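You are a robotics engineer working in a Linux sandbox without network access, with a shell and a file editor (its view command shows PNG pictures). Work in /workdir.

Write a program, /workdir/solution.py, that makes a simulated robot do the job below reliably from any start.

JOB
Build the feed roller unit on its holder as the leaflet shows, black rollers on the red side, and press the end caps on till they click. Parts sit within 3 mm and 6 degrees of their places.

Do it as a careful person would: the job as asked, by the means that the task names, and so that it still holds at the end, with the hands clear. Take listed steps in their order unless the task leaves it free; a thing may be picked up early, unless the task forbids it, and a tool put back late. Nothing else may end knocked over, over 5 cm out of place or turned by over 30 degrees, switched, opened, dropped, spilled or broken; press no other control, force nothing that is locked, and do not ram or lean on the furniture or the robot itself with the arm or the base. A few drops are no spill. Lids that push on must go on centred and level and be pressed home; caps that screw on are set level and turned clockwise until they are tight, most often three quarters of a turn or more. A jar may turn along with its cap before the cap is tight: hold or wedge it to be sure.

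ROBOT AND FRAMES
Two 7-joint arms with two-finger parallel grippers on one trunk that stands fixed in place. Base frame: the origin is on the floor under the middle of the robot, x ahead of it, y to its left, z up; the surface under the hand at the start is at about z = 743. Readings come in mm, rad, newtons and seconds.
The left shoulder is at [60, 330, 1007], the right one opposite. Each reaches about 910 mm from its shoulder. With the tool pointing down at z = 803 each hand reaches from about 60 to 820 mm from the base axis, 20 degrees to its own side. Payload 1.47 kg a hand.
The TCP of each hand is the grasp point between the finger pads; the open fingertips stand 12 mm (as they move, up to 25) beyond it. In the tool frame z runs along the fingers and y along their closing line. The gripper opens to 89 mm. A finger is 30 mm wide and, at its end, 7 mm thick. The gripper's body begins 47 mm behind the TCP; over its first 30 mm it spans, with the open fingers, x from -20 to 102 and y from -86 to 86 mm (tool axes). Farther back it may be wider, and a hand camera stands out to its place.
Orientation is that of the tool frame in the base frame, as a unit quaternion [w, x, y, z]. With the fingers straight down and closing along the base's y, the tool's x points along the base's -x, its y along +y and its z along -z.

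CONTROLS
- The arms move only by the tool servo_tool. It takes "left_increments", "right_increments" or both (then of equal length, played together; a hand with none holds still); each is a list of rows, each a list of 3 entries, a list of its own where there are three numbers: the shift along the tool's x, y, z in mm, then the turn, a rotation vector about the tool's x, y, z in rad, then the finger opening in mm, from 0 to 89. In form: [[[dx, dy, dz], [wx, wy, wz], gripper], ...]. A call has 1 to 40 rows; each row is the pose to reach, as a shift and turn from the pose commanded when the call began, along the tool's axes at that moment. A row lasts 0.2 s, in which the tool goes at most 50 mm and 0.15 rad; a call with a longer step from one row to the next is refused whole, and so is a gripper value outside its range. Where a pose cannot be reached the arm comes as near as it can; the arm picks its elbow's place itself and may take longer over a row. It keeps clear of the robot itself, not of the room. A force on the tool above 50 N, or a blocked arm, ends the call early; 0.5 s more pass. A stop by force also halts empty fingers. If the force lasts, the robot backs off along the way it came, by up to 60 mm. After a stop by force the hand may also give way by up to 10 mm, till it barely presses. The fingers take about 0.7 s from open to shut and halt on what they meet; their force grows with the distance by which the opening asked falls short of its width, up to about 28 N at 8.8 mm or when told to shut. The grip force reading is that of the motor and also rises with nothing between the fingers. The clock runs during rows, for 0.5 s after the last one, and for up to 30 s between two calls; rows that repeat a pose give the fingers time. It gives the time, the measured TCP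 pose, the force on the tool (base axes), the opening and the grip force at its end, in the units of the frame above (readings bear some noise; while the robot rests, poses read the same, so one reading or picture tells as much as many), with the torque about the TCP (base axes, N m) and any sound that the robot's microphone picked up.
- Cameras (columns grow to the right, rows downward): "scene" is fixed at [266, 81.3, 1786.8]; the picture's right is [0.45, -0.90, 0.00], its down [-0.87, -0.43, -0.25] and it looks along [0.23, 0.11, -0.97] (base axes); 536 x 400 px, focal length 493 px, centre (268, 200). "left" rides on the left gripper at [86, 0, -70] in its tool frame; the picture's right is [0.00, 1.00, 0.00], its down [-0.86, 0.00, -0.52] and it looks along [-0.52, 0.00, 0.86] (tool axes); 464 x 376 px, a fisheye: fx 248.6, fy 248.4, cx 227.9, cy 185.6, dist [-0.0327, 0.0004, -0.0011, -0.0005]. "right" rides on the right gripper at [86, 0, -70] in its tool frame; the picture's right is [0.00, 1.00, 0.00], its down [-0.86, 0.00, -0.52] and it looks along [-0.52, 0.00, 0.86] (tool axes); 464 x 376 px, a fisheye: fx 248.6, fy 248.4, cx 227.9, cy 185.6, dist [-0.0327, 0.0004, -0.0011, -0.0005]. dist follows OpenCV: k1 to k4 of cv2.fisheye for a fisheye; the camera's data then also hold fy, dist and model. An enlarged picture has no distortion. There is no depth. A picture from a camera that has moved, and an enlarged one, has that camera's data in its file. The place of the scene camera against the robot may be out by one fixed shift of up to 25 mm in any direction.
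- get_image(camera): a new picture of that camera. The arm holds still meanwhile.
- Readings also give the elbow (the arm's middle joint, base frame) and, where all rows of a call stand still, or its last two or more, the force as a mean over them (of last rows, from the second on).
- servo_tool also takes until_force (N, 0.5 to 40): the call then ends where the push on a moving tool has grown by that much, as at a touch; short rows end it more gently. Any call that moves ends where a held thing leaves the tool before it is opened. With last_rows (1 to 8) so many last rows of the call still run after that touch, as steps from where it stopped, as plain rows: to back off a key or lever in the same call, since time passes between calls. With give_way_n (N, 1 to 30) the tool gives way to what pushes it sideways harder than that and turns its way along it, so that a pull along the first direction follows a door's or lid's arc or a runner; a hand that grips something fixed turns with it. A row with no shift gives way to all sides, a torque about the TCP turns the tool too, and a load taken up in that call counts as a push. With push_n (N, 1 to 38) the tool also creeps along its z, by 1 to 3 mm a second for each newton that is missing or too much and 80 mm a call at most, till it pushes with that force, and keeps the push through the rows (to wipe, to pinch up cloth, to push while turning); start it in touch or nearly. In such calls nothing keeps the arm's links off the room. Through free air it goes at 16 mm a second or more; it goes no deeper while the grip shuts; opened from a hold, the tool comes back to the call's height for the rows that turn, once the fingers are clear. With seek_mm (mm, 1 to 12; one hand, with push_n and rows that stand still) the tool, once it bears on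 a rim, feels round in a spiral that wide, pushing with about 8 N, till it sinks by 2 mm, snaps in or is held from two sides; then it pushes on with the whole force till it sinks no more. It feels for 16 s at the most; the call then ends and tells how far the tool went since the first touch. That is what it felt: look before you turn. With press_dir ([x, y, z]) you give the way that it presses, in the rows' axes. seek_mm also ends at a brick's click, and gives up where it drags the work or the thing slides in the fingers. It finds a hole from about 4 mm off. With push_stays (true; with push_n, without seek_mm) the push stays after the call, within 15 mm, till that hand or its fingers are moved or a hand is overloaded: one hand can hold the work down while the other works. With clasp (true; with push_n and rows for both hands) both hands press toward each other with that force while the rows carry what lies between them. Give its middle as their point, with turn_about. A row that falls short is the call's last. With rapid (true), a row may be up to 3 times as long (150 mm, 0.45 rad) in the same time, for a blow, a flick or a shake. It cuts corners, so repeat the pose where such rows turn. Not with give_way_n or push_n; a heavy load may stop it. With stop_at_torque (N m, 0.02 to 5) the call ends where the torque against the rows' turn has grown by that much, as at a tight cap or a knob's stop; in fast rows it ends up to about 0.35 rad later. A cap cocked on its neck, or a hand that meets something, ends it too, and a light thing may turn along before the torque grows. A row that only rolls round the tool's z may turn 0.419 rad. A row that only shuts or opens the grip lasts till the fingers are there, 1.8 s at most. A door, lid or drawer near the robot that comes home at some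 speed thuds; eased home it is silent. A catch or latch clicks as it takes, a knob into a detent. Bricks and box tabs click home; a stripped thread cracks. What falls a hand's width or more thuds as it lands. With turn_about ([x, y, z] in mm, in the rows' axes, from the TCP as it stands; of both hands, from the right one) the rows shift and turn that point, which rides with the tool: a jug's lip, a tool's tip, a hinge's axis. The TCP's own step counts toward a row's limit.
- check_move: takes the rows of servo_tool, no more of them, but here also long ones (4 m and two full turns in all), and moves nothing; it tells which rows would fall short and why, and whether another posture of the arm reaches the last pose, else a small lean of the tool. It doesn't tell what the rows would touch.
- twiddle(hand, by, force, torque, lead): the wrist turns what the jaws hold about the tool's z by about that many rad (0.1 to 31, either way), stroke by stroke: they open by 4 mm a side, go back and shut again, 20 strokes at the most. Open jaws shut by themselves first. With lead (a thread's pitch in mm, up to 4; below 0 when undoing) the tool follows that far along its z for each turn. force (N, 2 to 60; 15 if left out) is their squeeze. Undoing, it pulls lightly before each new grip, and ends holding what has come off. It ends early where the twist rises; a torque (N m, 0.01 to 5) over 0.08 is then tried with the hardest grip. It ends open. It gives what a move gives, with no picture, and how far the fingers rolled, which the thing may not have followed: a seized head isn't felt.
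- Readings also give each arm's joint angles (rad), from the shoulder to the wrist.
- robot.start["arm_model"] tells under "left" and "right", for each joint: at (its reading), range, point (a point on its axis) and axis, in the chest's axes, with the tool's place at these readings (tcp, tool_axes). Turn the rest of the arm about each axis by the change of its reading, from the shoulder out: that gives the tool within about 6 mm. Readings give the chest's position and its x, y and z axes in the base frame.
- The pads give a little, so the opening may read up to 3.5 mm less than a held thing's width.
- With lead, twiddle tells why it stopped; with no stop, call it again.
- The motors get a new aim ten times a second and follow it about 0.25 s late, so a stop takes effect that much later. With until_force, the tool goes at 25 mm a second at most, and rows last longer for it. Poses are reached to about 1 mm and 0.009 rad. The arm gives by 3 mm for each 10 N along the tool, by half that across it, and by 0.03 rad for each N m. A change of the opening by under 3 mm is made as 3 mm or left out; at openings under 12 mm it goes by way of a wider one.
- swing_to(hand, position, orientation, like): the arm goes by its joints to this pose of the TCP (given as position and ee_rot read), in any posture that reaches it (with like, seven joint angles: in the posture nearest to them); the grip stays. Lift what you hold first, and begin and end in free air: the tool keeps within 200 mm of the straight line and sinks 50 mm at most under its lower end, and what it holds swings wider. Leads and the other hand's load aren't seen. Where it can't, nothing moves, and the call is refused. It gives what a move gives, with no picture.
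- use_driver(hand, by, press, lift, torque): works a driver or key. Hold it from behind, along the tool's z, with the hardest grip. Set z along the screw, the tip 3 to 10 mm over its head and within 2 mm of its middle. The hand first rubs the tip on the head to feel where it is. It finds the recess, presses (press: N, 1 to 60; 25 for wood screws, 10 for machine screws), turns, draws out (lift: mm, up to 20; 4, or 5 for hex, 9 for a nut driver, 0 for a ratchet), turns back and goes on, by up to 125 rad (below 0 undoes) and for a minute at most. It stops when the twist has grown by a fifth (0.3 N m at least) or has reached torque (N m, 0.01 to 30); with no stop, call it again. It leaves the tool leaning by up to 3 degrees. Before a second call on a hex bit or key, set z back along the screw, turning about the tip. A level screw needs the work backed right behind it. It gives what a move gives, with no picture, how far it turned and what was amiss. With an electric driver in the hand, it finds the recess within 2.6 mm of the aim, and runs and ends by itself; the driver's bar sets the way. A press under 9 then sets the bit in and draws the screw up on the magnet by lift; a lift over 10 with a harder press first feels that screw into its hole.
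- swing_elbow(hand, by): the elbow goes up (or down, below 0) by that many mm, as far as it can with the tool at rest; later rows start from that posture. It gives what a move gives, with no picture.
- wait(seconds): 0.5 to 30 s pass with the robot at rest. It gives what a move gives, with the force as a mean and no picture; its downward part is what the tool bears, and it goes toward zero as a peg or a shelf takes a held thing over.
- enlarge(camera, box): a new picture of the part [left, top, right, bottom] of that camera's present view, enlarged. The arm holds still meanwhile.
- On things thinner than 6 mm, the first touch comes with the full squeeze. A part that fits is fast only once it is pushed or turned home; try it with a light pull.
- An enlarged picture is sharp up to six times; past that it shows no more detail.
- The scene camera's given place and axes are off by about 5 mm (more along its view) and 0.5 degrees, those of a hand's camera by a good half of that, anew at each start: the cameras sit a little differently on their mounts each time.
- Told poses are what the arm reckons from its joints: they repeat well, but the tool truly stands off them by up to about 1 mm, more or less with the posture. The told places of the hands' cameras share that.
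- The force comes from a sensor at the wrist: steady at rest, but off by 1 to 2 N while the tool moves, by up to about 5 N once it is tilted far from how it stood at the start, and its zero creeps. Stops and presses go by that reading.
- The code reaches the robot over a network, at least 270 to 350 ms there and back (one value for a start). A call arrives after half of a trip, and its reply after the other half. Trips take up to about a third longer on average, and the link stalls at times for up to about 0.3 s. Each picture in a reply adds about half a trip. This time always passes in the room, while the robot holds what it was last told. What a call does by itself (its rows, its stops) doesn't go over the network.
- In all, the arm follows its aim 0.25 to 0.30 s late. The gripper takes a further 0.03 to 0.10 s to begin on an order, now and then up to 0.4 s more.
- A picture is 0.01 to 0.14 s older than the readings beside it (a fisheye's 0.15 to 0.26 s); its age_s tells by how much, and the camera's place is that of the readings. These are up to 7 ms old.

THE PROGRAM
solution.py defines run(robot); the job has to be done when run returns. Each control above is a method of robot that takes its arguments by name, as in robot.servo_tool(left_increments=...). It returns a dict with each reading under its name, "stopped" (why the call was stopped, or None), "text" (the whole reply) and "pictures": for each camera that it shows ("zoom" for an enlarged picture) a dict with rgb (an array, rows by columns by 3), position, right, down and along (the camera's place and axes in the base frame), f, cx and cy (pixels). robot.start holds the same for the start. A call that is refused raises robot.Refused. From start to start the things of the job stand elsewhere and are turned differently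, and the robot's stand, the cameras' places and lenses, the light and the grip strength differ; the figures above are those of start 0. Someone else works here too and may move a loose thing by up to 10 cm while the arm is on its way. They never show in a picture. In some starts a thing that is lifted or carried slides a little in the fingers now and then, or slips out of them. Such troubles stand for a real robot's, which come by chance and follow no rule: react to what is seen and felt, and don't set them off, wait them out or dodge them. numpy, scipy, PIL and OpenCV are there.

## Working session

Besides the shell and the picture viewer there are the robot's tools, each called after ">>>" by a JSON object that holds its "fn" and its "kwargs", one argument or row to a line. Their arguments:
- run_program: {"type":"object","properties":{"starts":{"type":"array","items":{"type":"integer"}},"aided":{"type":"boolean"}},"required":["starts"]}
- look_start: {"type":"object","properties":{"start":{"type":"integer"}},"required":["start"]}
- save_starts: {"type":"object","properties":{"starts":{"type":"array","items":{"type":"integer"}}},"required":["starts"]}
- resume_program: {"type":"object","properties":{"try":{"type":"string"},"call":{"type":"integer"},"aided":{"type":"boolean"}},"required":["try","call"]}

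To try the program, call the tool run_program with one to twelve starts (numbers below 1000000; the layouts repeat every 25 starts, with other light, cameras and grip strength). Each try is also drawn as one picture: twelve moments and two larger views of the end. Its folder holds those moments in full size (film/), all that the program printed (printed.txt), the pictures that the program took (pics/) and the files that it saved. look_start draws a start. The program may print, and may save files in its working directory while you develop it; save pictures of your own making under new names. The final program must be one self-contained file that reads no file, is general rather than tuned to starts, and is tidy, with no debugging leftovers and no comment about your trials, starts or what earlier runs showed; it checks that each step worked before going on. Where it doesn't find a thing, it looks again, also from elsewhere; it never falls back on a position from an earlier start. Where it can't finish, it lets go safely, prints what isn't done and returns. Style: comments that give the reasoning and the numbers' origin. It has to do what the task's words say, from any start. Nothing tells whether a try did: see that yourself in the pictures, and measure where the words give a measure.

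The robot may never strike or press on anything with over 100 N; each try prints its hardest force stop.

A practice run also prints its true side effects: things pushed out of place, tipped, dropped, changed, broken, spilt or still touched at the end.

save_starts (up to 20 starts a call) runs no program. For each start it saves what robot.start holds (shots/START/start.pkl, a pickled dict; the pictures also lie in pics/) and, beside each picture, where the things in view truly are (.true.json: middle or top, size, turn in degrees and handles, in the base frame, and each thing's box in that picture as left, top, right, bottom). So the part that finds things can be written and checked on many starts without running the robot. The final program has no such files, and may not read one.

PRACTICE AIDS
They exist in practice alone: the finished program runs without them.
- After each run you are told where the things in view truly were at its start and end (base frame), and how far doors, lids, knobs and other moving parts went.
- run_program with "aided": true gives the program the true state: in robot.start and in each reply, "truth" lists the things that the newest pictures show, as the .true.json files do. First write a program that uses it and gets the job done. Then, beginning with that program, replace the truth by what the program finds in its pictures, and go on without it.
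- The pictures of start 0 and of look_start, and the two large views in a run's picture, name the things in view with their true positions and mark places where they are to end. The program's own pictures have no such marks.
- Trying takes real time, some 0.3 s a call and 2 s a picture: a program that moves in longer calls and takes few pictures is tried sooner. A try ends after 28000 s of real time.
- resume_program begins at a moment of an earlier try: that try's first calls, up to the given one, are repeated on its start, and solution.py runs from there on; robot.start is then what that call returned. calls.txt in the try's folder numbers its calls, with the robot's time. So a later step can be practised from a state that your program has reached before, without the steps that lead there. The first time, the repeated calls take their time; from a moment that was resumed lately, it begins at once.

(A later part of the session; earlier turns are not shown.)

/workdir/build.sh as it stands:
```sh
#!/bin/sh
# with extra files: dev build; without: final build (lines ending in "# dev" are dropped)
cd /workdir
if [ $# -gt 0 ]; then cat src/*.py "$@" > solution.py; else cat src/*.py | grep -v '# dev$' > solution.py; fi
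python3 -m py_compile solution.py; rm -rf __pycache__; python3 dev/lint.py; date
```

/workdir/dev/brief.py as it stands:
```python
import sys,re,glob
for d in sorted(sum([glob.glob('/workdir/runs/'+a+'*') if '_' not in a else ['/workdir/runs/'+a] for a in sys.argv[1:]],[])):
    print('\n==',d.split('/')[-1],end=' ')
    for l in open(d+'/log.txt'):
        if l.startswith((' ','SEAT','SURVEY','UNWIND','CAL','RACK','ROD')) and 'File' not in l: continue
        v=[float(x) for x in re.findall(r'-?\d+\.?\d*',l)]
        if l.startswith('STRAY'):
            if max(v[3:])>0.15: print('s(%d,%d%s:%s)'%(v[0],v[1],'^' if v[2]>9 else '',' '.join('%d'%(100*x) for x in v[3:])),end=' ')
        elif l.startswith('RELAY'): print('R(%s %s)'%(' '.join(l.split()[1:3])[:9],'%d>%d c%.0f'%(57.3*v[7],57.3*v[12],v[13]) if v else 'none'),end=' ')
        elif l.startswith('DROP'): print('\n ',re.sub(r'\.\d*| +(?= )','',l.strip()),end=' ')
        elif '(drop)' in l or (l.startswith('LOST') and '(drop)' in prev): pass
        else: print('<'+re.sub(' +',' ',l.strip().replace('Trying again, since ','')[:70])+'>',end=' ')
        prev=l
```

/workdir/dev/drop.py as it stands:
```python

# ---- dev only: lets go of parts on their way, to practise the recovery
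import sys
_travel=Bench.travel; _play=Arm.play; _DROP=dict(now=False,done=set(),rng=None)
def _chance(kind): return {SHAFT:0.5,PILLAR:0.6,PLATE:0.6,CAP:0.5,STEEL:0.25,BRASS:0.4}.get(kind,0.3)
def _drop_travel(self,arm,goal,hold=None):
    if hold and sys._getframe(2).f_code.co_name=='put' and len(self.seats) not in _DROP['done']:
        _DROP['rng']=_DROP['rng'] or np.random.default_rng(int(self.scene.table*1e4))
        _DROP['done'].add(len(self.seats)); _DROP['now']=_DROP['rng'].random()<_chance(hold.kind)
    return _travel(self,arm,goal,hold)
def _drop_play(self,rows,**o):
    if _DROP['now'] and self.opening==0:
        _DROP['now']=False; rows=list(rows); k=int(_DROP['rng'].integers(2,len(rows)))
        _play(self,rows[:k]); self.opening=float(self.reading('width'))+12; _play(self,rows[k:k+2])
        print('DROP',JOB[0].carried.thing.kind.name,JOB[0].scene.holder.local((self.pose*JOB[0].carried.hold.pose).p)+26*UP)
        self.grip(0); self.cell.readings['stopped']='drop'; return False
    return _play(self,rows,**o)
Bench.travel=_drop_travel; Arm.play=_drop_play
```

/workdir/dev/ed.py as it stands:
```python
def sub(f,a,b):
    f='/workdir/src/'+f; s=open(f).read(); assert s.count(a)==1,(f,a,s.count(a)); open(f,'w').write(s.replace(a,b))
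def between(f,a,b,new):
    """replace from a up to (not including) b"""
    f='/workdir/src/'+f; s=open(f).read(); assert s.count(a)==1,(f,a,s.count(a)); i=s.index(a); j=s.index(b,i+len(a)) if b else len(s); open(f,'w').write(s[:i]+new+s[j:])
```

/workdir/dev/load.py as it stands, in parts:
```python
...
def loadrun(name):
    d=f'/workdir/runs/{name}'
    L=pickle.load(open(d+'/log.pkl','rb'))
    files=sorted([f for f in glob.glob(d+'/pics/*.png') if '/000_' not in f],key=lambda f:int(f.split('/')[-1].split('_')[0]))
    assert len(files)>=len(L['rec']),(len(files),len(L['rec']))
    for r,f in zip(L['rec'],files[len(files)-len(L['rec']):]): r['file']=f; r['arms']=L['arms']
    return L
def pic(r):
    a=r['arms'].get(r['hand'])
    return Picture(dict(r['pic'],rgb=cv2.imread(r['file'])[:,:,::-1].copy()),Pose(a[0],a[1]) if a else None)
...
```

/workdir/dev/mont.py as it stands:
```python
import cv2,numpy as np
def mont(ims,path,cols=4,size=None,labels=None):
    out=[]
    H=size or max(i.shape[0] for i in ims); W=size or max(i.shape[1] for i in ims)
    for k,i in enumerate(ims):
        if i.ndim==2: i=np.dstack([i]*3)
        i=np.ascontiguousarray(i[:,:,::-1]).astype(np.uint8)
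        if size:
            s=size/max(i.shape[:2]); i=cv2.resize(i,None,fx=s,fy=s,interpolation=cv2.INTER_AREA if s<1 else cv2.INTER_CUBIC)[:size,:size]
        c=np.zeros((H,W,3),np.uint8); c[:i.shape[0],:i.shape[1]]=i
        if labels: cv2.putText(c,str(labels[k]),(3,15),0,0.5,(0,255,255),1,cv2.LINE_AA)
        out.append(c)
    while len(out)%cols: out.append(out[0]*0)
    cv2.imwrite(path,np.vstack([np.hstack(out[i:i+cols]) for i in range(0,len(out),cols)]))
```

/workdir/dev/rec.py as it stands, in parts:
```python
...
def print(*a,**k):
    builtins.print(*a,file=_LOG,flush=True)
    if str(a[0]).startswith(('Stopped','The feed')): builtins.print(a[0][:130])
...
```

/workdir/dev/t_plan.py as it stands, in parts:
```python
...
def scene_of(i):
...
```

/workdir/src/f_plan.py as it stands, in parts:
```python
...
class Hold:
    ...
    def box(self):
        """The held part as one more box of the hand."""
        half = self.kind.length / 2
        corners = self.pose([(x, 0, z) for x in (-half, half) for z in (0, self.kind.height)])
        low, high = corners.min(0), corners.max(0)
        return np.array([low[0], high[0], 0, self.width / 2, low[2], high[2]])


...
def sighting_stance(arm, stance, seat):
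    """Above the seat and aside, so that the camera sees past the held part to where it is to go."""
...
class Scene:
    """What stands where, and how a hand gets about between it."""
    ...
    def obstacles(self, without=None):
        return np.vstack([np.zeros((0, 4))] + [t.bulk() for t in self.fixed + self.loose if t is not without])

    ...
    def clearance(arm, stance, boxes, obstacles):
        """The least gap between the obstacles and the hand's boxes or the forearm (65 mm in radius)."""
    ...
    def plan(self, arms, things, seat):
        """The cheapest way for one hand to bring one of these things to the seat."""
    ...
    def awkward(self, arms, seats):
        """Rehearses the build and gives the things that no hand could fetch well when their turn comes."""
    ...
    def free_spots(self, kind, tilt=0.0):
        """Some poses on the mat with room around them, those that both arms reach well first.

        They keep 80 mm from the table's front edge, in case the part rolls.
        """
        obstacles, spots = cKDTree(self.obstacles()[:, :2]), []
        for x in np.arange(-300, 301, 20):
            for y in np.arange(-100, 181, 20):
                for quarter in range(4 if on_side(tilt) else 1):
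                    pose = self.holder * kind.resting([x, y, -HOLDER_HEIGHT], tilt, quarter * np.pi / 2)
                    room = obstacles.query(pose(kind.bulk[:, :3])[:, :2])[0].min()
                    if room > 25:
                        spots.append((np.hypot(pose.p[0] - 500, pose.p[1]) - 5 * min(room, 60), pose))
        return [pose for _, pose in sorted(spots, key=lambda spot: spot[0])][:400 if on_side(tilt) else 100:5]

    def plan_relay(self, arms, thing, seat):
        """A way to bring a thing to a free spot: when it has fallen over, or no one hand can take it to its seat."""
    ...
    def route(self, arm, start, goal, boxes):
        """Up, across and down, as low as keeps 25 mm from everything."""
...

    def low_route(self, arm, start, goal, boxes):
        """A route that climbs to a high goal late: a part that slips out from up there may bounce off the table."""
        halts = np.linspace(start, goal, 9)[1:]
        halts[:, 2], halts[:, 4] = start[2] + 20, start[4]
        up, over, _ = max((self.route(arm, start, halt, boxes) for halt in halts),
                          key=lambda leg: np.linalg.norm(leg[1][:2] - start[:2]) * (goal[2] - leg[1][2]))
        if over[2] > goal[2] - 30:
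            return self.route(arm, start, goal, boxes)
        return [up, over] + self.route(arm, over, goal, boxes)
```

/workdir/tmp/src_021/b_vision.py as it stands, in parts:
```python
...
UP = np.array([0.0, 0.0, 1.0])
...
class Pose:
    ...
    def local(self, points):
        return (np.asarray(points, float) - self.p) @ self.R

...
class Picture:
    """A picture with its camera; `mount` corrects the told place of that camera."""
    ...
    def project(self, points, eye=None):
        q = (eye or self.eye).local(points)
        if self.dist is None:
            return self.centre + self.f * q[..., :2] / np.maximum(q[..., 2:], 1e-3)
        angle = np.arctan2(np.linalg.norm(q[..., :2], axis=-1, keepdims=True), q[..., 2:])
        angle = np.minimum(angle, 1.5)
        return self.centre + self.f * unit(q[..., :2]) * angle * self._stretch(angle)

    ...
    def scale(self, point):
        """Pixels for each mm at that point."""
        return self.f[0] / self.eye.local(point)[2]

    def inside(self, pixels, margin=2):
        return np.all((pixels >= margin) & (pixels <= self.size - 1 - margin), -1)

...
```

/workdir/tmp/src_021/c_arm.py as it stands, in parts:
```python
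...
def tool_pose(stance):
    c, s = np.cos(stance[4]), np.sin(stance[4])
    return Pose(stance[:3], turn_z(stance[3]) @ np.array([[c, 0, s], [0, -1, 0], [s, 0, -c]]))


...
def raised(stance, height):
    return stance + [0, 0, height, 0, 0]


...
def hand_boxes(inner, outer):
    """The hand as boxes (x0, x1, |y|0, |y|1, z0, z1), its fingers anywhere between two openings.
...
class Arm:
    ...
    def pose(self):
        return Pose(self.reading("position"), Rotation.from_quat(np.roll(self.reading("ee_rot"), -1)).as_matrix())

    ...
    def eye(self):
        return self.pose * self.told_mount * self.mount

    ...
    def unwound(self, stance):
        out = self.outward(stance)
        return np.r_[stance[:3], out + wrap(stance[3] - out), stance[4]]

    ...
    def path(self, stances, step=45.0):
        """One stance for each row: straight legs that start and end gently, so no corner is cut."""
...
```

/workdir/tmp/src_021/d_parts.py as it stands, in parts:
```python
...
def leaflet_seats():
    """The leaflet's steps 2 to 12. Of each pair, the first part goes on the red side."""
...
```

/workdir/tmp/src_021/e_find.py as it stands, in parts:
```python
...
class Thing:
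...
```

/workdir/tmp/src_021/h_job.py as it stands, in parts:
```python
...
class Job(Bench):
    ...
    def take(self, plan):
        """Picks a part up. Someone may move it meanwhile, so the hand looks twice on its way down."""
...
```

View /workdir/tmp/a.png

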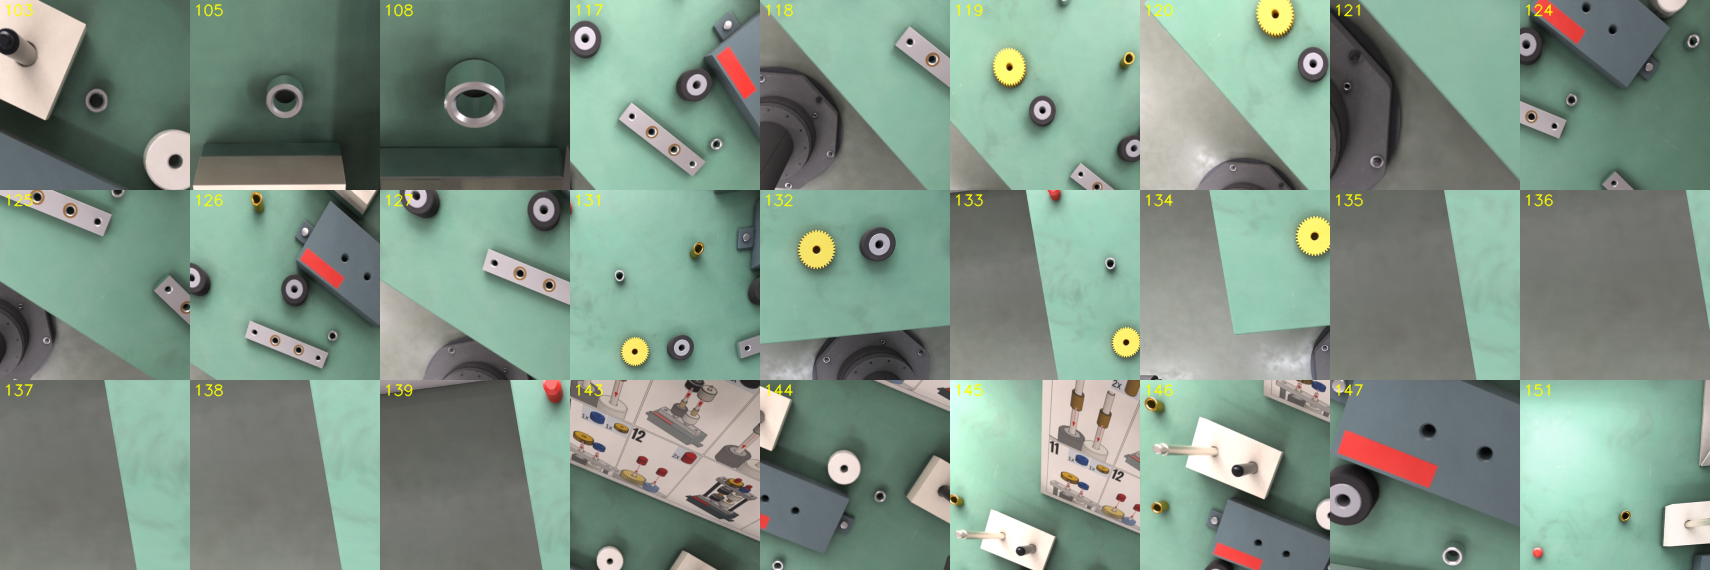

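```bash
cd /workdir/dev && rm -rf ../tmp/src_021 && cp -r ../src ../tmp/src_021 && python3 - <<'E'
from ed import *
between('f_plan.py','    def low_route(self, arm, start, goal, boxes):',None,'''    def low_route(self, arm, start, goal, boxes):
        """A route that is high only where it must be: a part that slips out from up there may bounce off the table."""
        obstacles, (up, over, _) = self.obstacles(), self.route(arm, start, goal, boxes)
        if abs(goal[4] - start[4]) > 0.5:  # a part that is turned on its way needs the height
            return [up, over, goal]

        def lowest(leg):
            heights = [up[2]]
            for height in np.arange(up[2] - 15, min(start[2] + 15, goal[2]), -15):
                stances = arm.path([raised(halt, height - up[2]) for halt in leg], 20)
                if any(self.clearance(arm, stance, boxes, obstacles) < 25 for stance in stances):
                    break
                heights.append(height)
            return heights[-1]

        halts = np.linspace(up, over, int(2 + np.linalg.norm(over[:3] - up[:3]) / 40))
        heights = [lowest(leg) for leg in zip(halts, halts[1:])]
        halts[:, 2] = np.maximum([start[2]] + heights, heights + [goal[2]])
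        corners = np.r_[True, np.abs(np.diff(halts[:, 2], 2)) > 0.1, True]
        return [*halts[corners], goal]
''')
sub('f_plan.py','''        They keep 80 mm from the table's front edge, in case the part rolls.''','''        They keep 80 mm from the table's front edge, and better 160, in case the part rolls.''')
sub('f_plan.py','''                    if room > 25:
                        spots.append((np.hypot(pose.p[0] - 500, pose.p[1]) - 5 * min(room, 60), pose))''','''                    if room > 25:
                        cost = np.hypot(pose.p[0] - 500, pose.p[1]) - 5 * min(room, 60) + 1.5 * max(y - 100, 0)
                        spots.append((cost, pose))''')
E
cat > t_route.py <<'E'
from t_plan import *
import textwrap
src=open('/workdir/tmp/src_021/f_plan.py').read(); exec(textwrap.dedent(src[src.index('    def low_route'):]))
out=[]
for i in map(int,sys.argv[1:]):
    S,arms=scene_of(i)
    def cmp(p,goal,tag):
        a=p.arm; st=a.unwound(raised(p.take.stance,30 if p.thing.kind.is_rod else 12)); goal=a.unwound(goal); B=np.vstack([hand_boxes(p.hold.width,p.hold.width),p.hold.box()]); O=S.obstacles(); row=[]
        for f in (low_route,Scene.low_route):
            t0=time.time(); r=f(S,a,st,goal,B); t=time.time()-t0; P=a.path([st]+r); F=a.path(r[:-1],6)
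            q=np.array([S.holder.local((tool_pose(s)*p.hold.pose).p)+26*UP for s in P])
            risk=np.mean(q[:,2]>0.8*np.minimum(260-q[:,1],378-q[:,0]))
            row+=[len(P),q[:,2].mean(),risk,min(S.clearance(a,s,B,O) for s in F),t]
        out.append([tag]+row)
    for t in S.awkward(arms,leaflet_seats()):
        r=S.plan_relay(arms,t,None)
        if np.isfinite(r.cost):
            S.loose.remove(t); cmp(r,raised(r.leave.stance,35),1); S.loose.append(t); t.pose=tool_pose(r.leave.stance)*r.hold.pose; print(i,t.kind.name,S.holder.local(t.pose.p)[:2].round(),end='; ')
    for seat in leaflet_seats():
        th=[t for t in S.loose if t.kind is seat.kind]
        if th:
            p=S.plan(arms,th,seat); S.loose.remove(p.thing if np.isfinite(p.cost) else th[0])
            if p.cost>8: print('!',i,seat.name,round(p.cost,1))
            if np.isfinite(p.cost): cmp(p,sighting_stance(p.arm,p.leave.stance,seat),0)
        S.fixed.append(Thing(seat.kind,seat.pose(S.holder)))
out=np.array(out); print()
for k in (0,1):
    o=out[out[:,0]==k,1:]; print(k,len(o),'mean',o.mean(0),'\n  min',o.min(0),'\n  max',o.max(0))
E
(timeout 550 python3 t_route.py 0 2 4 6 8 10 12 > ../tmp/w1.txt 2>&1 & timeout 550 python3 t_route.py 13 15 19 20 22 24 > ../tmp/w2.txt 2>&1; wait); cat ../tmp/w1.txt ../tmp/w2.txt
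```

```text
2 short steel spacer [ 80. 100.]; 4 short steel spacer [160.  60.]; 6 white roller [-100.  100.]; 10 short steel spacer [120. 100.]; 
0 112 mean [ 18.17 124.71   0.27  30.26   0.46  18.72 118.83   0.22  32.19   0.15] 
  min [13.   99.04  0.   24.56  0.15 11.   86.98  0.   24.56  0.03] 
  max [ 31.   155.56   0.75  48.03   1.03  32.   163.78   0.92  45.02   0.32]
1 4 mean [12.75 63.62  0.   28.59  0.27 14.5  61.62  0.   27.03  0.05] 
  min [ 9.   46.89  0.   24.02  0.07 10.   45.7   0.   24.02  0.02] 
  max [ 17.   109.44   0.    31.4    0.6   23.   102.63   0.    29.91   0.13]
15 short steel spacer [ 20. 140.]; 19 short steel spacer [240. 120.]; 20 black roller [ 40. 100.]; 22 short steel spacer [-20. 120.]; 24 bearing plate [ 60. 180.]; 24 short steel spacer [ 20. 100.]; 24 short steel spacer [ 80. 120.]; 
0 96 mean [ 18.23 124.09   0.3   29.62   0.43  18.67 118.07   0.24  31.82   0.15] 
  min [11.   71.73  0.   21.74  0.13 11.   65.86  0.   24.54  0.04] 
  max [ 33.   155.56   0.67  42.52   0.92  34.   158.88   0.79  45.92   0.35]
1 7 mean [11.14 48.63  0.   30.6   0.18 12.86 46.21  0.   28.68  0.04] 
  min [ 6.   33.08  0.   25.48  0.04  6.   33.08  0.   25.48  0.01] 
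  max [13.   63.08  0.   41.12  0.28 21.   51.68  0.   32.92  0.09]
```

```bash
cd /workdir && sed -i "s/co_name=='put'/co_name in('line_up','set_down')/" dev/drop.py && ./build.sh dev/rec.py dev/drop.py
```

```text
long lines [1469, 1524, 1558, 1574, 1728, 1850, 1908, 1924, 1991, 1996, 2013, 2028] lines 2031
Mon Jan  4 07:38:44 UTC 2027
```

>>> {"fn": "run_program", "kwargs": {
  "starts": [100,102,104,106,108,115,117,118,120,121]
}}

```text
start 100: the program ran to its end; ended at 1282 s after 683 calls; force stops 0; side effects: none; picture: runs/022_start100/film.png
truly, at the start (base frame, mm): roller shaft middle [529.0, 275.0, 835.0], turned -95.0 degrees; black pillar middle [525.0, 227.0, 811.0], turned -95.0 degrees; bearing plate middle [330.0, 158.0, 755.0], turned -80.0 degrees; short steel spacer middle [542.0, 385.0, 754.0], turned 103.0 degrees; black rubber roller middle [379.0, 410.0, 760.0], turned -98.0 degrees; short steel spacer middle [675.0, 40.0, 754.0], turned 62.0 degrees; black rubber roller middle [623.0, 311.0, 760.0], turned 162.0 degrees; long brass spacer middle [449.0, 304.0, 758.0], turned 10.0 degrees; yellow drive gear middle [439.0, 179.0, 755.0], turned 46.0 degrees; roller shaft middle [649.0, -124.0, 835.0], turned -90.0 degrees; black pillar middle [650.0, -76.0, 811.0], turned -90.0 degrees; bearing plate middle [642.0, 189.0, 755.0], turned 133.0 degrees; short steel spacer middle [717.0, 75.0, 754.0], turned 19.0 degrees; white pinch roller middle [503.0, -21.0, 760.0], turned -53.0 degrees; short steel spacer middle [553.0, -116.0, 754.0], turned -70.0 degrees; white pinch roller middle [670.0, -200.0, 760.0], turned -123.0 degrees
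truly, at the end (base frame, mm): roller shaft middle [554.0, 112.0, 829.0], turned -50.0 degrees; black pillar middle [551.0, 145.0, 828.0], turned -170.0 degrees; bearing plate middle [556.0, 92.0, 875.0], turned -84.0 degrees; black rubber roller middle [554.0, 112.0, 807.0], turned -171.0 degrees; short steel spacer middle [554.0, 112.0, 863.0], turned -13.0 degrees; black rubber roller middle [554.0, 112.0, 847.0], turned 112.0 degrees; long brass spacer middle [554.0, 112.0, 827.0], turned -15.0 degrees; yellow drive gear middle [554.0, 112.0, 887.0], turned -18.0 degrees; black pillar middle [561.0, 38.0, 828.0], turned -15.0 degrees; bearing plate middle [556.0, 92.0, 781.0], turned 96.0 degrees; short steel spacer middle [558.0, 72.0, 863.0], turned 18.0 degrees; white pinch roller middle [558.0, 72.0, 807.0], turned 8.0 degrees; white pinch roller middle [558.0, 72.0, 847.0], turned -93.0 degrees; long brass spacer middle [558.0, 72.0, 827.0], turned 39.0 degrees; blue thumb wheel middle [558.0, 72.0, 887.0], turned 149.0 degrees; red end cap middle [558.0, 72.0, 901.0], turned 57.0 degrees
The feed roller unit is built, and both end caps clicked.

start 102: the program ran to its end; ended at 553 s after 277 calls; force stops 0; side effects: none; picture: runs/022_start102/film.png
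truly, at the start (base frame, mm): roller shaft middle [811.0, 18.0, 827.0], turned -97.0 degrees; black pillar middle [805.0, -29.0, 803.0], turned -97.0 degrees; bearing plate middle [521.0, -49.0, 747.0], turned -22.0 degrees; short steel spacer middle [711.0, 65.0, 746.0], turned -66.0 degrees; black rubber roller middle [586.0, 93.0, 752.0], turned 92.0 degrees; short steel spacer middle [465.0, -124.0, 746.0], turned 141.0 degrees; black rubber roller middle [651.0, 174.0, 752.0], turned -178.0 degrees; long brass spacer middle [557.0, 42.0, 750.0], turned -36.0 degrees; yellow drive gear middle [650.0, 64.0, 747.0], turned -76.0 degrees; roller shaft middle [712.0, -265.0, 827.0], turned -70.0 degrees; black pillar middle [696.0, -219.0, 803.0], turned -70.0 degrees; bearing plate middle [537.0, -172.0, 747.0], turned 56.0 degrees; short steel spacer middle [747.0, -412.0, 746.0], turned 7.0 degrees; white pinch roller middle [435.0, -265.0, 752.0], turned -91.0 degrees; short steel spacer middle [730.0, -8.0, 746.0], turned -16.0 degrees; white pinch roller middle [599.0, -282.0, 752.0], turned 92.0 degrees
truly, at the end (base frame, mm): roller shaft middle [838.0, -130.0, 745.0], turned 15.0 degrees; black pillar middle [805.0, -29.0, 803.0], turned -97.0 degrees; bearing plate middle [521.0, -49.0, 747.0], turned -22.0 degrees; short steel spacer middle [711.0, 65.0, 746.0], turned -66.0 degrees; black rubber roller middle [586.0, 93.0, 752.0], turned 92.0 degrees; short steel spacer middle [465.0, -124.0, 746.0], turned 141.0 degrees; black rubber roller middle [651.0, 174.0, 752.0], turned -178.0 degrees; long brass spacer middle [557.0, 42.0, 750.0], turned -36.0 degrees; yellow drive gear middle [650.0, 64.0, 747.0], turned -76.0 degrees; roller shaft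 middle [681.0, -75.0, 821.0], turned 8.0 degrees; black pillar middle [696.0, -219.0, 803.0], turned -70.0 degrees; bearing plate middle [537.0, -172.0, 747.0], turned 56.0 degrees; short steel spacer middle [747.0, -412.0, 746.0], turned 7.0 degrees; white pinch roller middle [435.0, -265.0, 752.0], turned -91.0 degrees; short steel spacer middle [587.0, -10.0, 746.0], turned -46.0 degrees; white pinch roller middle [599.0, -282.0, 752.0], turned 92.0 degrees
Stopped: a step failed again and again. Not done: step 2: shaft on the plain side; step 3: bearing plate; step 4: short steel spac

start 104: the program ran to its end; ended at 1584 s after 828 calls; force stops 0; side effects: none; picture: runs/022_start104/film.png
truly, at the start (base frame, mm): roller shaft middle [778.0, -112.0, 832.0], turned -105.0 degrees; black pillar middle [766.0, -159.0, 808.0], turned -105.0 degrees; bearing plate middle [533.0, -132.0, 751.0], turned -92.0 degrees; short steel spacer middle [571.0, -196.0, 750.0], turned -143.0 degrees; black rubber roller middle [574.0, 24.0, 756.0], turned 172.0 degrees; short steel spacer middle [707.0, 80.0, 750.0], turned -61.0 degrees; black rubber roller middle [610.0, -119.0, 756.0], turned 5.0 degrees; long brass spacer middle [820.0, -31.0, 754.0], turned 112.0 degrees; yellow drive gear middle [595.0, 95.0, 751.0], turned -159.0 degrees; roller shaft middle [695.0, -427.0, 832.0], turned -111.0 degrees; black pillar middle [712.0, -382.0, 808.0], turned -111.0 degrees; bearing plate middle [463.0, -346.0, 751.0], turned 67.0 degrees; white pinch roller middle [719.0, -263.0, 756.0], turned 178.0 degrees; short steel spacer middle [688.0, -315.0, 750.0], turned 147.0 degrees; white pinch roller middle [457.0, -474.0, 756.0], turned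 -67.0 degrees; long brass spacer middle [696.0, -36.0, 754.0], turned 174.0 degrees
truly, at the end (base frame, mm): roller shaft middle [659.0, -212.0, 826.0], turned -111.0 degrees; black pillar middle [651.0, -244.0, 825.0], turned -30.0 degrees; bearing plate middle [665.0, -192.0, 872.0], turned -105.0 degrees; short steel spacer middle [670.0, -173.0, 860.0], turned 113.0 degrees; black rubber roller middle [670.0, -173.0, 804.0], turned 173.0 degrees; short steel spacer middle [659.0, -211.0, 860.0], turned -60.0 degrees; black rubber roller middle [670.0, -173.0, 844.0], turned 66.0 degrees; yellow drive gear middle [670.0, -173.0, 884.0], turned -158.0 degrees; black pillar middle [678.0, -140.0, 825.0], turned -24.0 degrees; bearing plate middle [664.0, -192.0, 777.0], turned 75.0 degrees; white pinch roller middle [659.0, -211.0, 844.0], turned -107.0 degrees; white pinch roller middle [659.0, -211.0, 804.0], turned -7.0 degrees; long brass spacer middle [670.0, -173.0, 824.0], turned -157.0 degrees; blue thumb wheel middle [659.0, -211.0, 884.0], turned -55.0 degrees; red end cap middle [659.0, -211.0, 898.0], turned -142.0 degrees; red end cap middle [670.0, -173.0, 898.0], turned -120.0 degrees
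The feed roller unit is built, and both end caps clicked.

start 106: the program ran to its end; ended at 1786 s after 954 calls; force stops 0; side effects: none; picture: runs/022_start106/film.png
truly, at the start (base frame, mm): roller shaft middle [700.0, 377.0, 825.0], turned -80.0 degrees; black pillar middle [708.0, 329.0, 801.0], turned -80.0 degrees; bearing plate middle [486.0, 194.0, 745.0], turned 3.0 degrees; short steel spacer middle [612.0, -74.0, 744.0], turned 93.0 degrees; black rubber roller middle [764.0, 442.0, 750.0], turned 68.0 degrees; short steel spacer middle [761.0, 120.0, 744.0], turned 100.0 degrees; black rubber roller middle [579.0, 370.0, 750.0], turned 5.0 degrees; long brass spacer middle [635.0, 441.0, 748.0], turned -34.0 degrees; yellow drive gear middle [746.0, 200.0, 745.0], turned -52.0 degrees; roller shaft middle [745.0, -55.0, 825.0], turned -72.0 degrees; black pillar middle [730.0, -9.0, 801.0], turned -72.0 degrees; bearing plate middle [482.0, 31.0, 745.0], turned -107.0 degrees; short steel spacer middle [606.0, -164.0, 744.0], turned 159.0 degrees; white pinch roller middle [692.0, 138.0, 750.0], turned 19.0 degrees; short steel spacer middle [533.0, -50.0, 744.0], turned -145.0 degrees; white pinch roller middle [843.0, -77.0, 750.0], turned -59.0 degrees
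truly, at the end (base frame, mm): roller shaft middle [622.0, 157.0, 819.0], turned -43.0 degrees; black pillar middle [640.0, 85.0, 818.0], turned -107.0 degrees; bearing plate middle [627.0, 137.0, 771.0], turned -76.0 degrees; black rubber roller middle [622.0, 157.0, 838.0], turned 23.0 degrees; short steel spacer middle [622.0, 157.0, 854.0], turned 85.0 degrees; black rubber roller middle [622.0, 157.0, 798.0], turned -54.0 degrees; long brass spacer middle [622.0, 157.0, 818.0], turned -174.0 degrees; yellow drive gear middle [622.0, 157.0, 877.0], turned -68.0 degrees; roller shaft middle [631.0, 118.0, 819.0], turned -66.0 degrees; black pillar middle [614.0, 190.0, 818.0], turned -116.0 degrees; bearing plate middle [627.0, 137.0, 865.0], turned -77.0 degrees; short steel spacer middle [631.0, 118.0, 854.0], turned 159.0 degrees; white pinch roller middle [631.0, 118.0, 798.0], turned 69.0 degrees; white pinch roller middle [631.0, 118.0, 838.0], turned 16.0 degrees; long brass spacer middle [631.0, 118.0, 818.0], turned 128.0 degrees; blue thumb wheel middle [631.0, 118.0, 877.0], turned 148.0 degrees
The feed roller unit is built, and both end caps clicked.

start 108: the program ran to its end; ended at 2815 s after 1670 calls; force stops 0; side effects: none; picture: runs/022_start108/film.png
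truly, at the start (base frame, mm): roller shaft middle [726.0, 48.0, 826.0], turned -96.0 degrees; black pillar middle [721.0, 0.0, 802.0], turned -96.0 degrees; bearing plate middle [605.0, 56.0, 746.0], turned 178.0 degrees; short steel spacer middle [558.0, 155.0, 745.0], turned -56.0 degrees; black rubber roller middle [696.0, -73.0, 751.0], turned -154.0 degrees; short steel spacer middle [653.0, -191.0, 745.0], turned 159.0 degrees; black rubber roller middle [463.0, -122.0, 751.0], turned 40.0 degrees; long brass spacer middle [468.0, -284.0, 749.0], turned 69.0 degrees; yellow drive gear middle [469.0, 122.0, 746.0], turned -180.0 degrees; roller shaft middle [626.0, -410.0, 826.0], turned -85.0 degrees; black pillar middle [622.0, -362.0, 802.0], turned -85.0 degrees; bearing plate middle [695.0, -244.0, 746.0], turned -93.0 degrees; short steel spacer middle [524.0, -99.0, 745.0], turned 155.0 degrees; white pinch roller middle [506.0, -213.0, 751.0], turned -25.0 degrees; short steel spacer middle [372.0, -394.0, 745.0], turned -7.0 degrees; white pinch roller middle [487.0, -432.0, 751.0], turned -14.0 degrees
truly, at the end (base frame, mm): roller shaft middle [578.0, -180.0, 820.0], turned -90.0 degrees; black pillar middle [593.0, -107.0, 819.0], turned -171.0 degrees; bearing plate middle [575.0, 2.0, 753.0], turned -52.0 degrees; short steel spacer middle [577.0, -179.0, 855.0], turned -106.0 degrees; black rubber roller middle [587.0, -140.0, 839.0], turned 146.0 degrees; short steel spacer middle [586.0, -141.0, 783.0], turned -148.0 degrees; black rubber roller middle [587.0, -141.0, 799.0], turned 57.0 degrees; long brass spacer middle [578.0, -180.0, 819.0], turned -98.0 degrees; yellow drive gear middle [469.0, 122.0, 746.0], turned -180.0 degrees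; roller shaft middle [587.0, -141.0, 820.0], turned -8.0 degrees; black pillar middle [572.0, -213.0, 819.0], turned -157.0 degrees; bearing plate middle [582.0, -160.0, 772.0], turned -101.0 degrees; short steel spacer middle [578.0, -180.0, 783.0], turned -174.0 degrees; white pinch roller middle [577.0, -180.0, 839.0], turned 34.0 degrees; short steel spacer middle [587.0, -140.0, 855.0], turned 46.0 degrees; white pinch roller middle [578.0, -180.0, 799.0], turned 113.0 degrees
Stopped: no bearing plate is to be seen. Not done: step 10: bearing plate; step 11: yellow gear on the red side; step 11: blue whe

start 115: the program ran to its end; ended at 1540 s after 867 calls; force stops 0; side effects: none; picture: runs/022_start115/film.png
truly, at the start (base frame, mm): roller shaft middle [731.0, 176.0, 818.0], turned -110.0 degrees; black pillar middle [714.0, 131.0, 795.0], turned -110.0 degrees; bearing plate middle [483.0, 154.0, 738.0], turned -105.0 degrees; short steel spacer middle [729.0, 29.0, 737.0], turned 82.0 degrees; black rubber roller middle [608.0, 35.0, 743.0], turned -35.0 degrees; short steel spacer middle [725.0, 262.0, 737.0], turned -37.0 degrees; black rubber roller middle [599.0, 188.0, 743.0], turned -163.0 degrees; long brass spacer middle [740.0, -129.0, 741.0], turned -19.0 degrees; yellow drive gear middle [514.0, 276.0, 738.0], turned 117.0 degrees; roller shaft middle [753.0, -276.0, 818.0], turned -94.0 degrees; black pillar middle [757.0, -229.0, 795.0], turned -94.0 degrees; bearing plate middle [468.0, -201.0, 738.0], turned 87.0 degrees; short steel spacer middle [790.0, -72.0, 737.0], turned 171.0 degrees; white pinch roller middle [648.0, -218.0, 743.0], turned -71.0 degrees; short steel spacer middle [522.0, -287.0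, 737.0], turned -143.0 degrees; white pinch roller middle [609.0, -100.0, 743.0], turned 66.0 degrees
truly, at the end (base frame, mm): roller shaft middle [670.0, -67.0, 812.0], turned -80.0 degrees; black pillar middle [714.0, 131.0, 795.0], turned -110.0 degrees; bearing plate middle [671.0, -47.0, 764.0], turned -93.0 degrees; short steel spacer middle [670.0, -67.0, 775.0], turned 64.0 degrees; black rubber roller middle [672.0, -26.0, 831.0], turned 58.0 degrees; short steel spacer middle [725.0, 262.0, 737.0], turned -37.0 degrees; black rubber roller middle [672.0, -27.0, 791.0], turned 171.0 degrees; long brass spacer middle [670.0, -67.0, 811.0], turned 141.0 degrees; yellow drive gear middle [514.0, 276.0, 738.0], turned 117.0 degrees; roller shaft middle [672.0, -27.0, 812.0], turned -64.0 degrees; black pillar middle [757.0, -229.0, 795.0], turned -94.0 degrees; bearing plate middle [607.0, -104.0, 760.0], turned 83.0 degrees; short steel spacer middle [790.0, -72.0, 737.0], turned 171.0 degrees; white pinch roller middle [670.0, -67.0, 791.0], turned 20.0 degrees; short steel spacer middle [672.0, -27.0, 775.0], turned -100.0 degrees; white pinch roller middle [609.0, -100.0, 743.0], turned 66.0 degrees
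Stopped: no white roller is to be seen. Not done: step 7: white roller on the plain side; step 8: short steel spacer on the red si

start 117: the program ran to its end; ended at 1462 s after 766 calls; force stops 0; side effects: none; picture: runs/022_start117/film.png
truly, at the start (base frame, mm): roller shaft middle [668.0, 292.0, 835.0], turned -66.0 degrees; black pillar middle [688.0, 249.0, 811.0], turned -66.0 degrees; bearing plate middle [461.0, 187.0, 755.0], turned 119.0 degrees; short steel spacer middle [387.0, 157.0, 754.0], turned -25.0 degrees; black rubber roller middle [687.0, 150.0, 760.0], turned -136.0 degrees; short steel spacer middle [499.0, 291.0, 754.0], turned -118.0 degrees; black rubber roller middle [601.0, 242.0, 760.0], turned -17.0 degrees; long brass spacer middle [531.0, 230.0, 758.0], turned 36.0 degrees; yellow drive gear middle [517.0, 368.0, 755.0], turned 19.0 degrees; roller shaft middle [771.0, -126.0, 835.0], turned -77.0 degrees; black pillar middle [760.0, -79.0, 811.0], turned -77.0 degrees; bearing plate middle [524.0, -283.0, 755.0], turned 116.0 degrees; short steel spacer middle [744.0, -268.0, 754.0], turned 2.0 degrees; white pinch roller middle [610.0, -232.0, 760.0], turned 106.0 degrees; short steel spacer middle [558.0, 103.0, 754.0], turned 61.0 degrees; white pinch roller middle [641.0, -118.0, 760.0], turned 144.0 degrees
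truly, at the end (base frame, mm): black pillar middle [655.0, 15.0, 828.0], turned 70.0 degrees; bearing plate middle [642.0, 68.0, 781.0], turned 104.0 degrees; black rubber roller middle [638.0, 88.0, 848.0], turned 148.0 degrees; black rubber roller middle [637.0, 88.0, 808.0], turned -105.0 degrees; long brass spacer middle [647.0, 49.0, 828.0], turned 70.0 degrees; yellow drive gear middle [638.0, 88.0, 888.0], turned -10.0 degrees; roller shaft middle [647.0, 49.0, 829.0], turned -30.0 degrees; black pillar middle [630.0, 121.0, 828.0], turned -122.0 degrees; bearing plate middle [642.0, 68.0, 876.0], turned 103.0 degrees; short steel spacer middle [647.0, 49.0, 864.0], turned 90.0 degrees; white pinch roller middle [647.0, 49.0, 808.0], turned 153.0 degrees; short steel spacer middle [638.0, 88.0, 864.0], turned 0.0 degrees; white pinch roller middle [647.0, 49.0, 848.0], turned -107.0 degrees; long brass spacer middle [638.0, 88.0, 828.0], turned -37.0 degrees; blue thumb wheel middle [647.0, 49.0, 888.0], turned -122.0 degrees; red end cap middle [638.0, 88.0, 902.0], turned 2.0 degrees
The feed roller unit is built, and both end caps clicked.

start 118: the program ran to its end; ended at 731 s after 342 calls; force stops 0; side effects: none; picture: runs/022_start118/film.png
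truly, at the start (base frame, mm): roller shaft middle [679.0, 225.0, 830.0], turned -76.0 degrees; black pillar middle [690.0, 179.0, 806.0], turned -76.0 degrees; bearing plate middle [498.0, 193.0, 749.0], turned 129.0 degrees; short steel spacer middle [541.0, 31.0, 748.0], turned 54.0 degrees; black rubber roller middle [612.0, 282.0, 754.0], turned -140.0 degrees; short steel spacer middle [551.0, -79.0, 748.0], turned -126.0 degrees; black rubber roller middle [405.0, 54.0, 754.0], turned -127.0 degrees; long brass spacer middle [384.0, 158.0, 752.0], turned -61.0 degrees; yellow drive gear middle [450.0, 303.0, 749.0], turned -40.0 degrees; roller shaft middle [705.0, -128.0, 830.0], turned -81.0 degrees; black pillar middle [698.0, -80.0, 806.0], turned -81.0 degrees; bearing plate middle [497.0, -78.0, 749.0], turned 111.0 degrees; short steel spacer middle [559.0, 113.0, 748.0], turned 94.0 degrees; white pinch roller middle [760.0, -34.0, 754.0], turned -150.0 degrees; short steel spacer middle [499.0, -212.0, 748.0], turned 100.0 degrees; white pinch roller middle [562.0, -330.0, 754.0], turned -174.0 degrees
truly, at the end (base frame, mm): roller shaft middle [619.0, 42.0, 824.0], turned -64.0 degrees; black pillar middle [690.0, 179.0, 806.0], turned -76.0 degrees; bearing plate middle [624.0, 23.0, 775.0], turned 104.0 degrees; short steel spacer middle [541.0, 31.0, 748.0], turned 54.0 degrees; black rubber roller middle [612.0, 282.0, 754.0], turned -140.0 degrees; short steel spacer middle [619.0, 43.0, 786.0], turned -174.0 degrees; black rubber roller middle [619.0, 43.0, 802.0], turned -127.0 degrees; long brass spacer middle [619.0, 42.0, 822.0], turned -58.0 degrees; yellow drive gear middle [450.0, 303.0, 749.0], turned -40.0 degrees; roller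 shaft middle [629.0, 4.0, 824.0], turned -87.0 degrees; black pillar middle [698.0, -80.0, 806.0], turned -81.0 degrees; bearing plate middle [497.0, -78.0, 749.0], turned 111.0 degrees; short steel spacer middle [559.0, 113.0, 748.0], turned 94.0 degrees; white pinch roller middle [628.0, 4.0, 802.0], turned -178.0 degrees; short steel spacer middle [628.0, 4.0, 786.0], turned 140.0 degrees; white pinch roller middle [562.0, -330.0, 754.0], turned -174.0 degrees
Stopped: a step failed again and again. Not done: step 6: long brass spacer on the plain side; step 7: black roller on the red sid

start 120: the program ran to its end; ended at 1471 s after 764 calls; force stops 0; side effects: fr cap1 on the floor; picture: runs/022_start120/film.png
truly, at the start (base frame, mm): roller shaft middle [724.0, 212.0, 832.0], turned -101.0 degrees; black pillar middle [716.0, 165.0, 809.0], turned -101.0 degrees; bearing plate middle [442.0, 92.0, 752.0], turned 123.0 degrees; short steel spacer middle [378.0, 33.0, 751.0], turned -58.0 degrees; black rubber roller middle [671.0, -13.0, 757.0], turned 51.0 degrees; short steel spacer middle [632.0, -201.0, 751.0], turned 106.0 degrees; black rubber roller middle [730.0, 92.0, 757.0], turned 92.0 degrees; long brass spacer middle [567.0, 121.0, 755.0], turned 178.0 degrees; yellow drive gear middle [483.0, 219.0, 752.0], turned 174.0 degrees; roller shaft middle [700.0, -266.0, 832.0], turned -80.0 degrees; black pillar middle [692.0, -218.0, 809.0], turned -80.0 degrees; bearing plate middle [428.0, -96.0, 752.0], turned -133.0 degrees; short steel spacer middle [747.0, -139.0, 751.0], turned 90.0 degrees; white pinch roller middle [559.0, -163.0, 757.0], turned -84.0 degrees; short steel spacer middle [633.0, -277.0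, 751.0], turned 140.0 degrees; white pinch roller middle [465.0, -256.0, 757.0], turned -170.0 degrees
truly, at the end (base frame, mm): 
Stopped: a step failed again and again. Not done: step 10: bearing plate; step 11: yellow gear on the red side; step 11: blue whee

start 121: the program ran to its end; ended at 2374 s after 1619 calls; force stops 0; side effects: none; picture: runs/022_start121/film.png
truly, at the start (base frame, mm): roller shaft middle [519.0, 297.0, 822.0], turned -69.0 degrees; black pillar middle [536.0, 252.0, 798.0], turned -69.0 degrees; bearing plate middle [298.0, 374.0, 742.0], turned 7.0 degrees; short steel spacer middle [643.0, 317.0, 741.0], turned 90.0 degrees; black rubber roller middle [722.0, 350.0, 747.0], turned 167.0 degrees; short steel spacer middle [529.0, 165.0, 741.0], turned -131.0 degrees; black rubber roller middle [258.0, 245.0, 747.0], turned 113.0 degrees; long brass spacer middle [309.0, 213.0, 745.0], turned 95.0 degrees; yellow drive gear middle [365.0, 217.0, 742.0], turned -90.0 degrees; roller shaft middle [574.0, -70.0, 822.0], turned -97.0 degrees; black pillar middle [580.0, -22.0, 798.0], turned -97.0 degrees; bearing plate middle [342.0, -40.0, 742.0], turned -120.0 degrees; short steel spacer middle [350.0, 120.0, 741.0], turned -8.0 degrees; white pinch roller middle [650.0, -230.0, 747.0], turned 19.0 degrees; short steel spacer middle [427.0, 123.0, 741.0], turned 79.0 degrees; white pinch roller middle [568.0, 108.0, 747.0], turned -76.0 degrees
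truly, at the end (base frame, mm): roller shaft middle [482.0, 78.0, 816.0], turned -54.0 degrees; black pillar middle [499.0, 115.0, 816.0], turned -144.0 degrees; bearing plate middle [298.0, 374.0, 742.0], turned 7.0 degrees; short steel spacer middle [483.0, 38.0, 851.0], turned 134.0 degrees; black rubber roller middle [482.0, 78.0, 835.0], turned 105.0 degrees; short steel spacer middle [482.0, 78.0, 851.0], turned 137.0 degrees; black rubber roller middle [482.0, 78.0, 795.0], turned 51.0 degrees; long brass spacer middle [483.0, 38.0, 815.0], turned 142.0 degrees; yellow drive gear middle [365.0, 217.0, 742.0], turned -90.0 degrees; roller shaft middle [483.0, 38.0, 816.0], turned -132.0 degrees; black pillar middle [477.0, 114.0, 815.0], turned -162.0 degrees; bearing plate middle [482.0, 58.0, 768.0], turned -89.0 degrees; white pinch roller middle [483.0, 38.0, 795.0], turned 79.0 degrees; white pinch roller middle [483.0, 38.0, 835.0], turned -138.0 degrees; blue thumb wheel middle [370.0, -169.0, 742.0], turned 111.0 degrees; red end cap middle [301.0, 114.0, 743.0], turned -135.0 degrees
Stopped: no pillar is to be seen. Not done: step 9: pillar on the plain side; step 10: bearing plate; step 11: yellow gear on the
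```

```bash
cd /workdir; ./build.sh; python3 dev/brief.py 022 > tmp/b22.txt; grep -c DROP tmp/b22.txt; python3 - <<'E'
import re
for blk in open('/workdir/tmp/b22.txt').read().split('== ')[1:]:
    L=blk.strip().split('\n'); print(L[0][:12],len(L)-1,'drops')
    if 'Stopped' in blk:
        for l in L[-2:]: print('   ',l[:520])
E
```

```text
long lines [] lines 1946
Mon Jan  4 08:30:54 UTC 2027
44
022_start100 5 drops
022_start102 1 drops
    022_start102 R(short ste 13>13 c7) 
      DROP shaft [ 43 -54 165] s(-17,-157:3 67) s(-24,-159:22 56) R(shaft inf none) <no hand can get at the shaft.> s(-15,-156:19 53) s(-24,-159:21 56) R(shaft inf none) <no hand can get at the shaft.> s(-14,-155:19 52) s(-24,-159:19 55) R(shaft inf none) <no hand can get at the shaft.> s(-14,-156:19 48) s(-24,-159:21 54) R(shaft inf none) <no hand can get at the shaft.> s(-13,-155:18 50) s(-25,-159:20 53) R(shaft inf none) <no hand can get at the shaft.> s(-14,-155:19 49) s(-24,-159:18 53) R(shaft inf none) <no hand c
022_start104 4 drops
022_start106 7 drops
022_start108 8 drops
      DROP pillar [ 10 -11 187] s(-88,-170:0 65) s(-84,-171:20 52) R(pillar ri 21>21 c11) 
      DROP pillar [ 86 -98 135] s(25,-105:8 70) s(25,-105:16 67) s(163,38:16) <Stopped: no bearing plate is to be seen. Not done: step 10: bearing pl>
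022_start115 3 drops
      DROP long brass spacer [-61 -14 169] s(-72,-78:10 44 56) s(-71,-77:7 75 69) R(long bras 0>0 c10) s(58,160:14 65 69) s(58,160:13 56 69) R(long bras 56>-33 c1) s(136,158:86 31 33) 
      DROP black roller [ 34 57 168] s(46,60:57 9 13) <the white roller is not where it was.> <Stopped: no white roller is to be seen. Not done: step 7: white roller>
022_start117 6 drops
022_start118 1 drops
    022_start118 R(white rol 13>13 c6) <the long brass spacer is not where it was.> s(129,231:68 28 23) 
      DROP long brass spacer [-51 -8 183] s(-84,-33:32 9 34) s(-85,-34:34 30 47) R(long bras none) R(long bras none) <no hand can get at the long brass spacer.> s(-83,-31:38 31 46) s(-83,-31:37 33 49) R(long bras none) R(long bras none) <no hand can get at the long brass spacer.> s(-82,-31:35 32 44) s(-82,-31:37 32 42) R(long bras none) R(long bras none) <no hand can get at the long brass spacer.> s(-83,-31:33 31 41) s(-83,-31:38 34 45) R(long bras none) R(long bras none) <no hand can get at the long brass spacer.> s(-
022_start120 6 drops
      DROP pillar [-51 -26 187] s(96,-173:1 63) s(95,-174:11 63) R(bearing p none) R(bearing p none) R(pillar le 21>21 c9) 
      DROP pillar [ 80 74 128 ] s(143,1:4 78) s(142,1:17 68) R(bearing p none) R(pillar ri 0>0 c7) s(140,145:19 72) s(139,145:23 71) R(bearing p none) R(bearing p none) R(bearing p none) <no hand can get at the bearing plate.> s(-47,62:71) s(-48,62:71) R(bearing p none) R(bearing p none) <no hand can get at the bearing plate.> s(-47,62:70) s(-49,62:73) R(bearing p none) R(bearing p none) <no hand can get at the bearing plate.> s(-47,62:70) s(-49,62:72) R(bearing p none) R(bearing p none) <no hand can get at the bearing
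022_start121 3 drops
      DROP bearing plate [-39 33 183] s(-61,131:73) s(-60,129:81) 
      DROP pillar [ 54 0 127] s(71,-68:22) s(59,-103:30) <UNSEEN step 9: pillar on the red side True> s(70,-69:16 27) s(68,-93:12 22) s(56,-69:0 22) s(-218,-242:1 16) s(58,-52:22 0) <the pillar is not where it was.> s(69,-70:2 26) s(71,-81:0 24) s(-214,-244:0 16) s(69,-69:0 26) s(70,-70:1 27) s(83,-94:2 38) s(70,-69:1 27) <Stopped: no pillar is to be seen. Not done: step 9: pillar on the plai>
```

```bash
cd /workdir/dev && grep -h -A0 "DROP bearing" ../tmp/b22.txt | cut -c1-200; cat > q.py <<'E'
from load import *
ims=[];lab=[]
for s,pt in ((102,(838,-130,745)),(108,(575,2,753)),(115,(607,-104,760)),(118,None),(120,None),(121,(499,115,816))):
    R=loadrun('022_start%d'%s)['rec']
    if pt is None: pt=[r for r in R if r['tag'].startswith('stray')][-1]['ends'].mean(0)
    C=[]
    for r in R[-140:]:
        if r['name']=='zoom' and r['tag'] in('',) or r['tag'].startswith('stray'):
            p=Picture(dict(r['pic'],rgb=np.zeros((464,464,3)))); px=p.project(np.array(pt,float))
            if p.inside(px,90): C.append((np.linalg.norm((p.eye.p-pt)[:2]),r,px,p.scale(np.array(pt))))
    C.sort(key=lambda c:c[0])
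    for c in (C[0],C[-1]):
        im=pic(c[1]).rgb; h=int(min(95*c[3],231)); x,y=np.clip(c[2],h,463-h).astype(int)
        ims.append(im[y-h:y+h,x-h:x+h]); lab.append('%d n%d'%(s,c[1]['n']))
mont(ims[0::2]+ims[1::2],'/workdir/tmp/a.png',6,270,lab[0::2]+lab[1::2])
E
python3 q.py
```

```text
  DROP bearing plate [ 63 127 86] s(71,142:79) s(70,142:80) <the short steel spacer is not where it was.> s(346,5:42 23 7) 
--
  DROP bearing plate [ 20 96 118] s(50,116:50) s(49,116:50) R(bearing p 0>0 c1) s(-119,100:84) s(-118,100:85) 
--
  DROP bearing plate [-147 116 33] s(-187,151:82) s(-187,151:86) 
--
  DROP bearing plate [-41 35 183] s(-39,98:75) s(-39,97:82) <the left hand was stopped on its way (stopped in row 14 (left hand): t> <LOST end cap [692.85 -78.53 167.37]> s(97,72:37 19 54 76) s(97,71:
--
  DROP bearing plate [ -9 93 120] s(-29,105:71) s(-29,105:74) R(bearing p 0>0 c2) s(-220,79:77) s(-220,79:78) 
--
  DROP bearing plate [-40 35 183] 
--
  DROP bearing plate [-37 36 183] s(-101,67:20) s(-93,60:22) s(-23,60:23) s(-79,74:24) 
--
  DROP bearing plate [-66 83 129] s(-96,87:83) s(-97,87:83) 
--
  DROP bearing plate [-40 35 184] s(-47,62:71) s(-49,62:72) R(bearing p none) R(bearing p none) R(bearing p none) 
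--
  DROP bearing plate [-39 33 183] s(-61,131:73) s(-60,129:81) 
```

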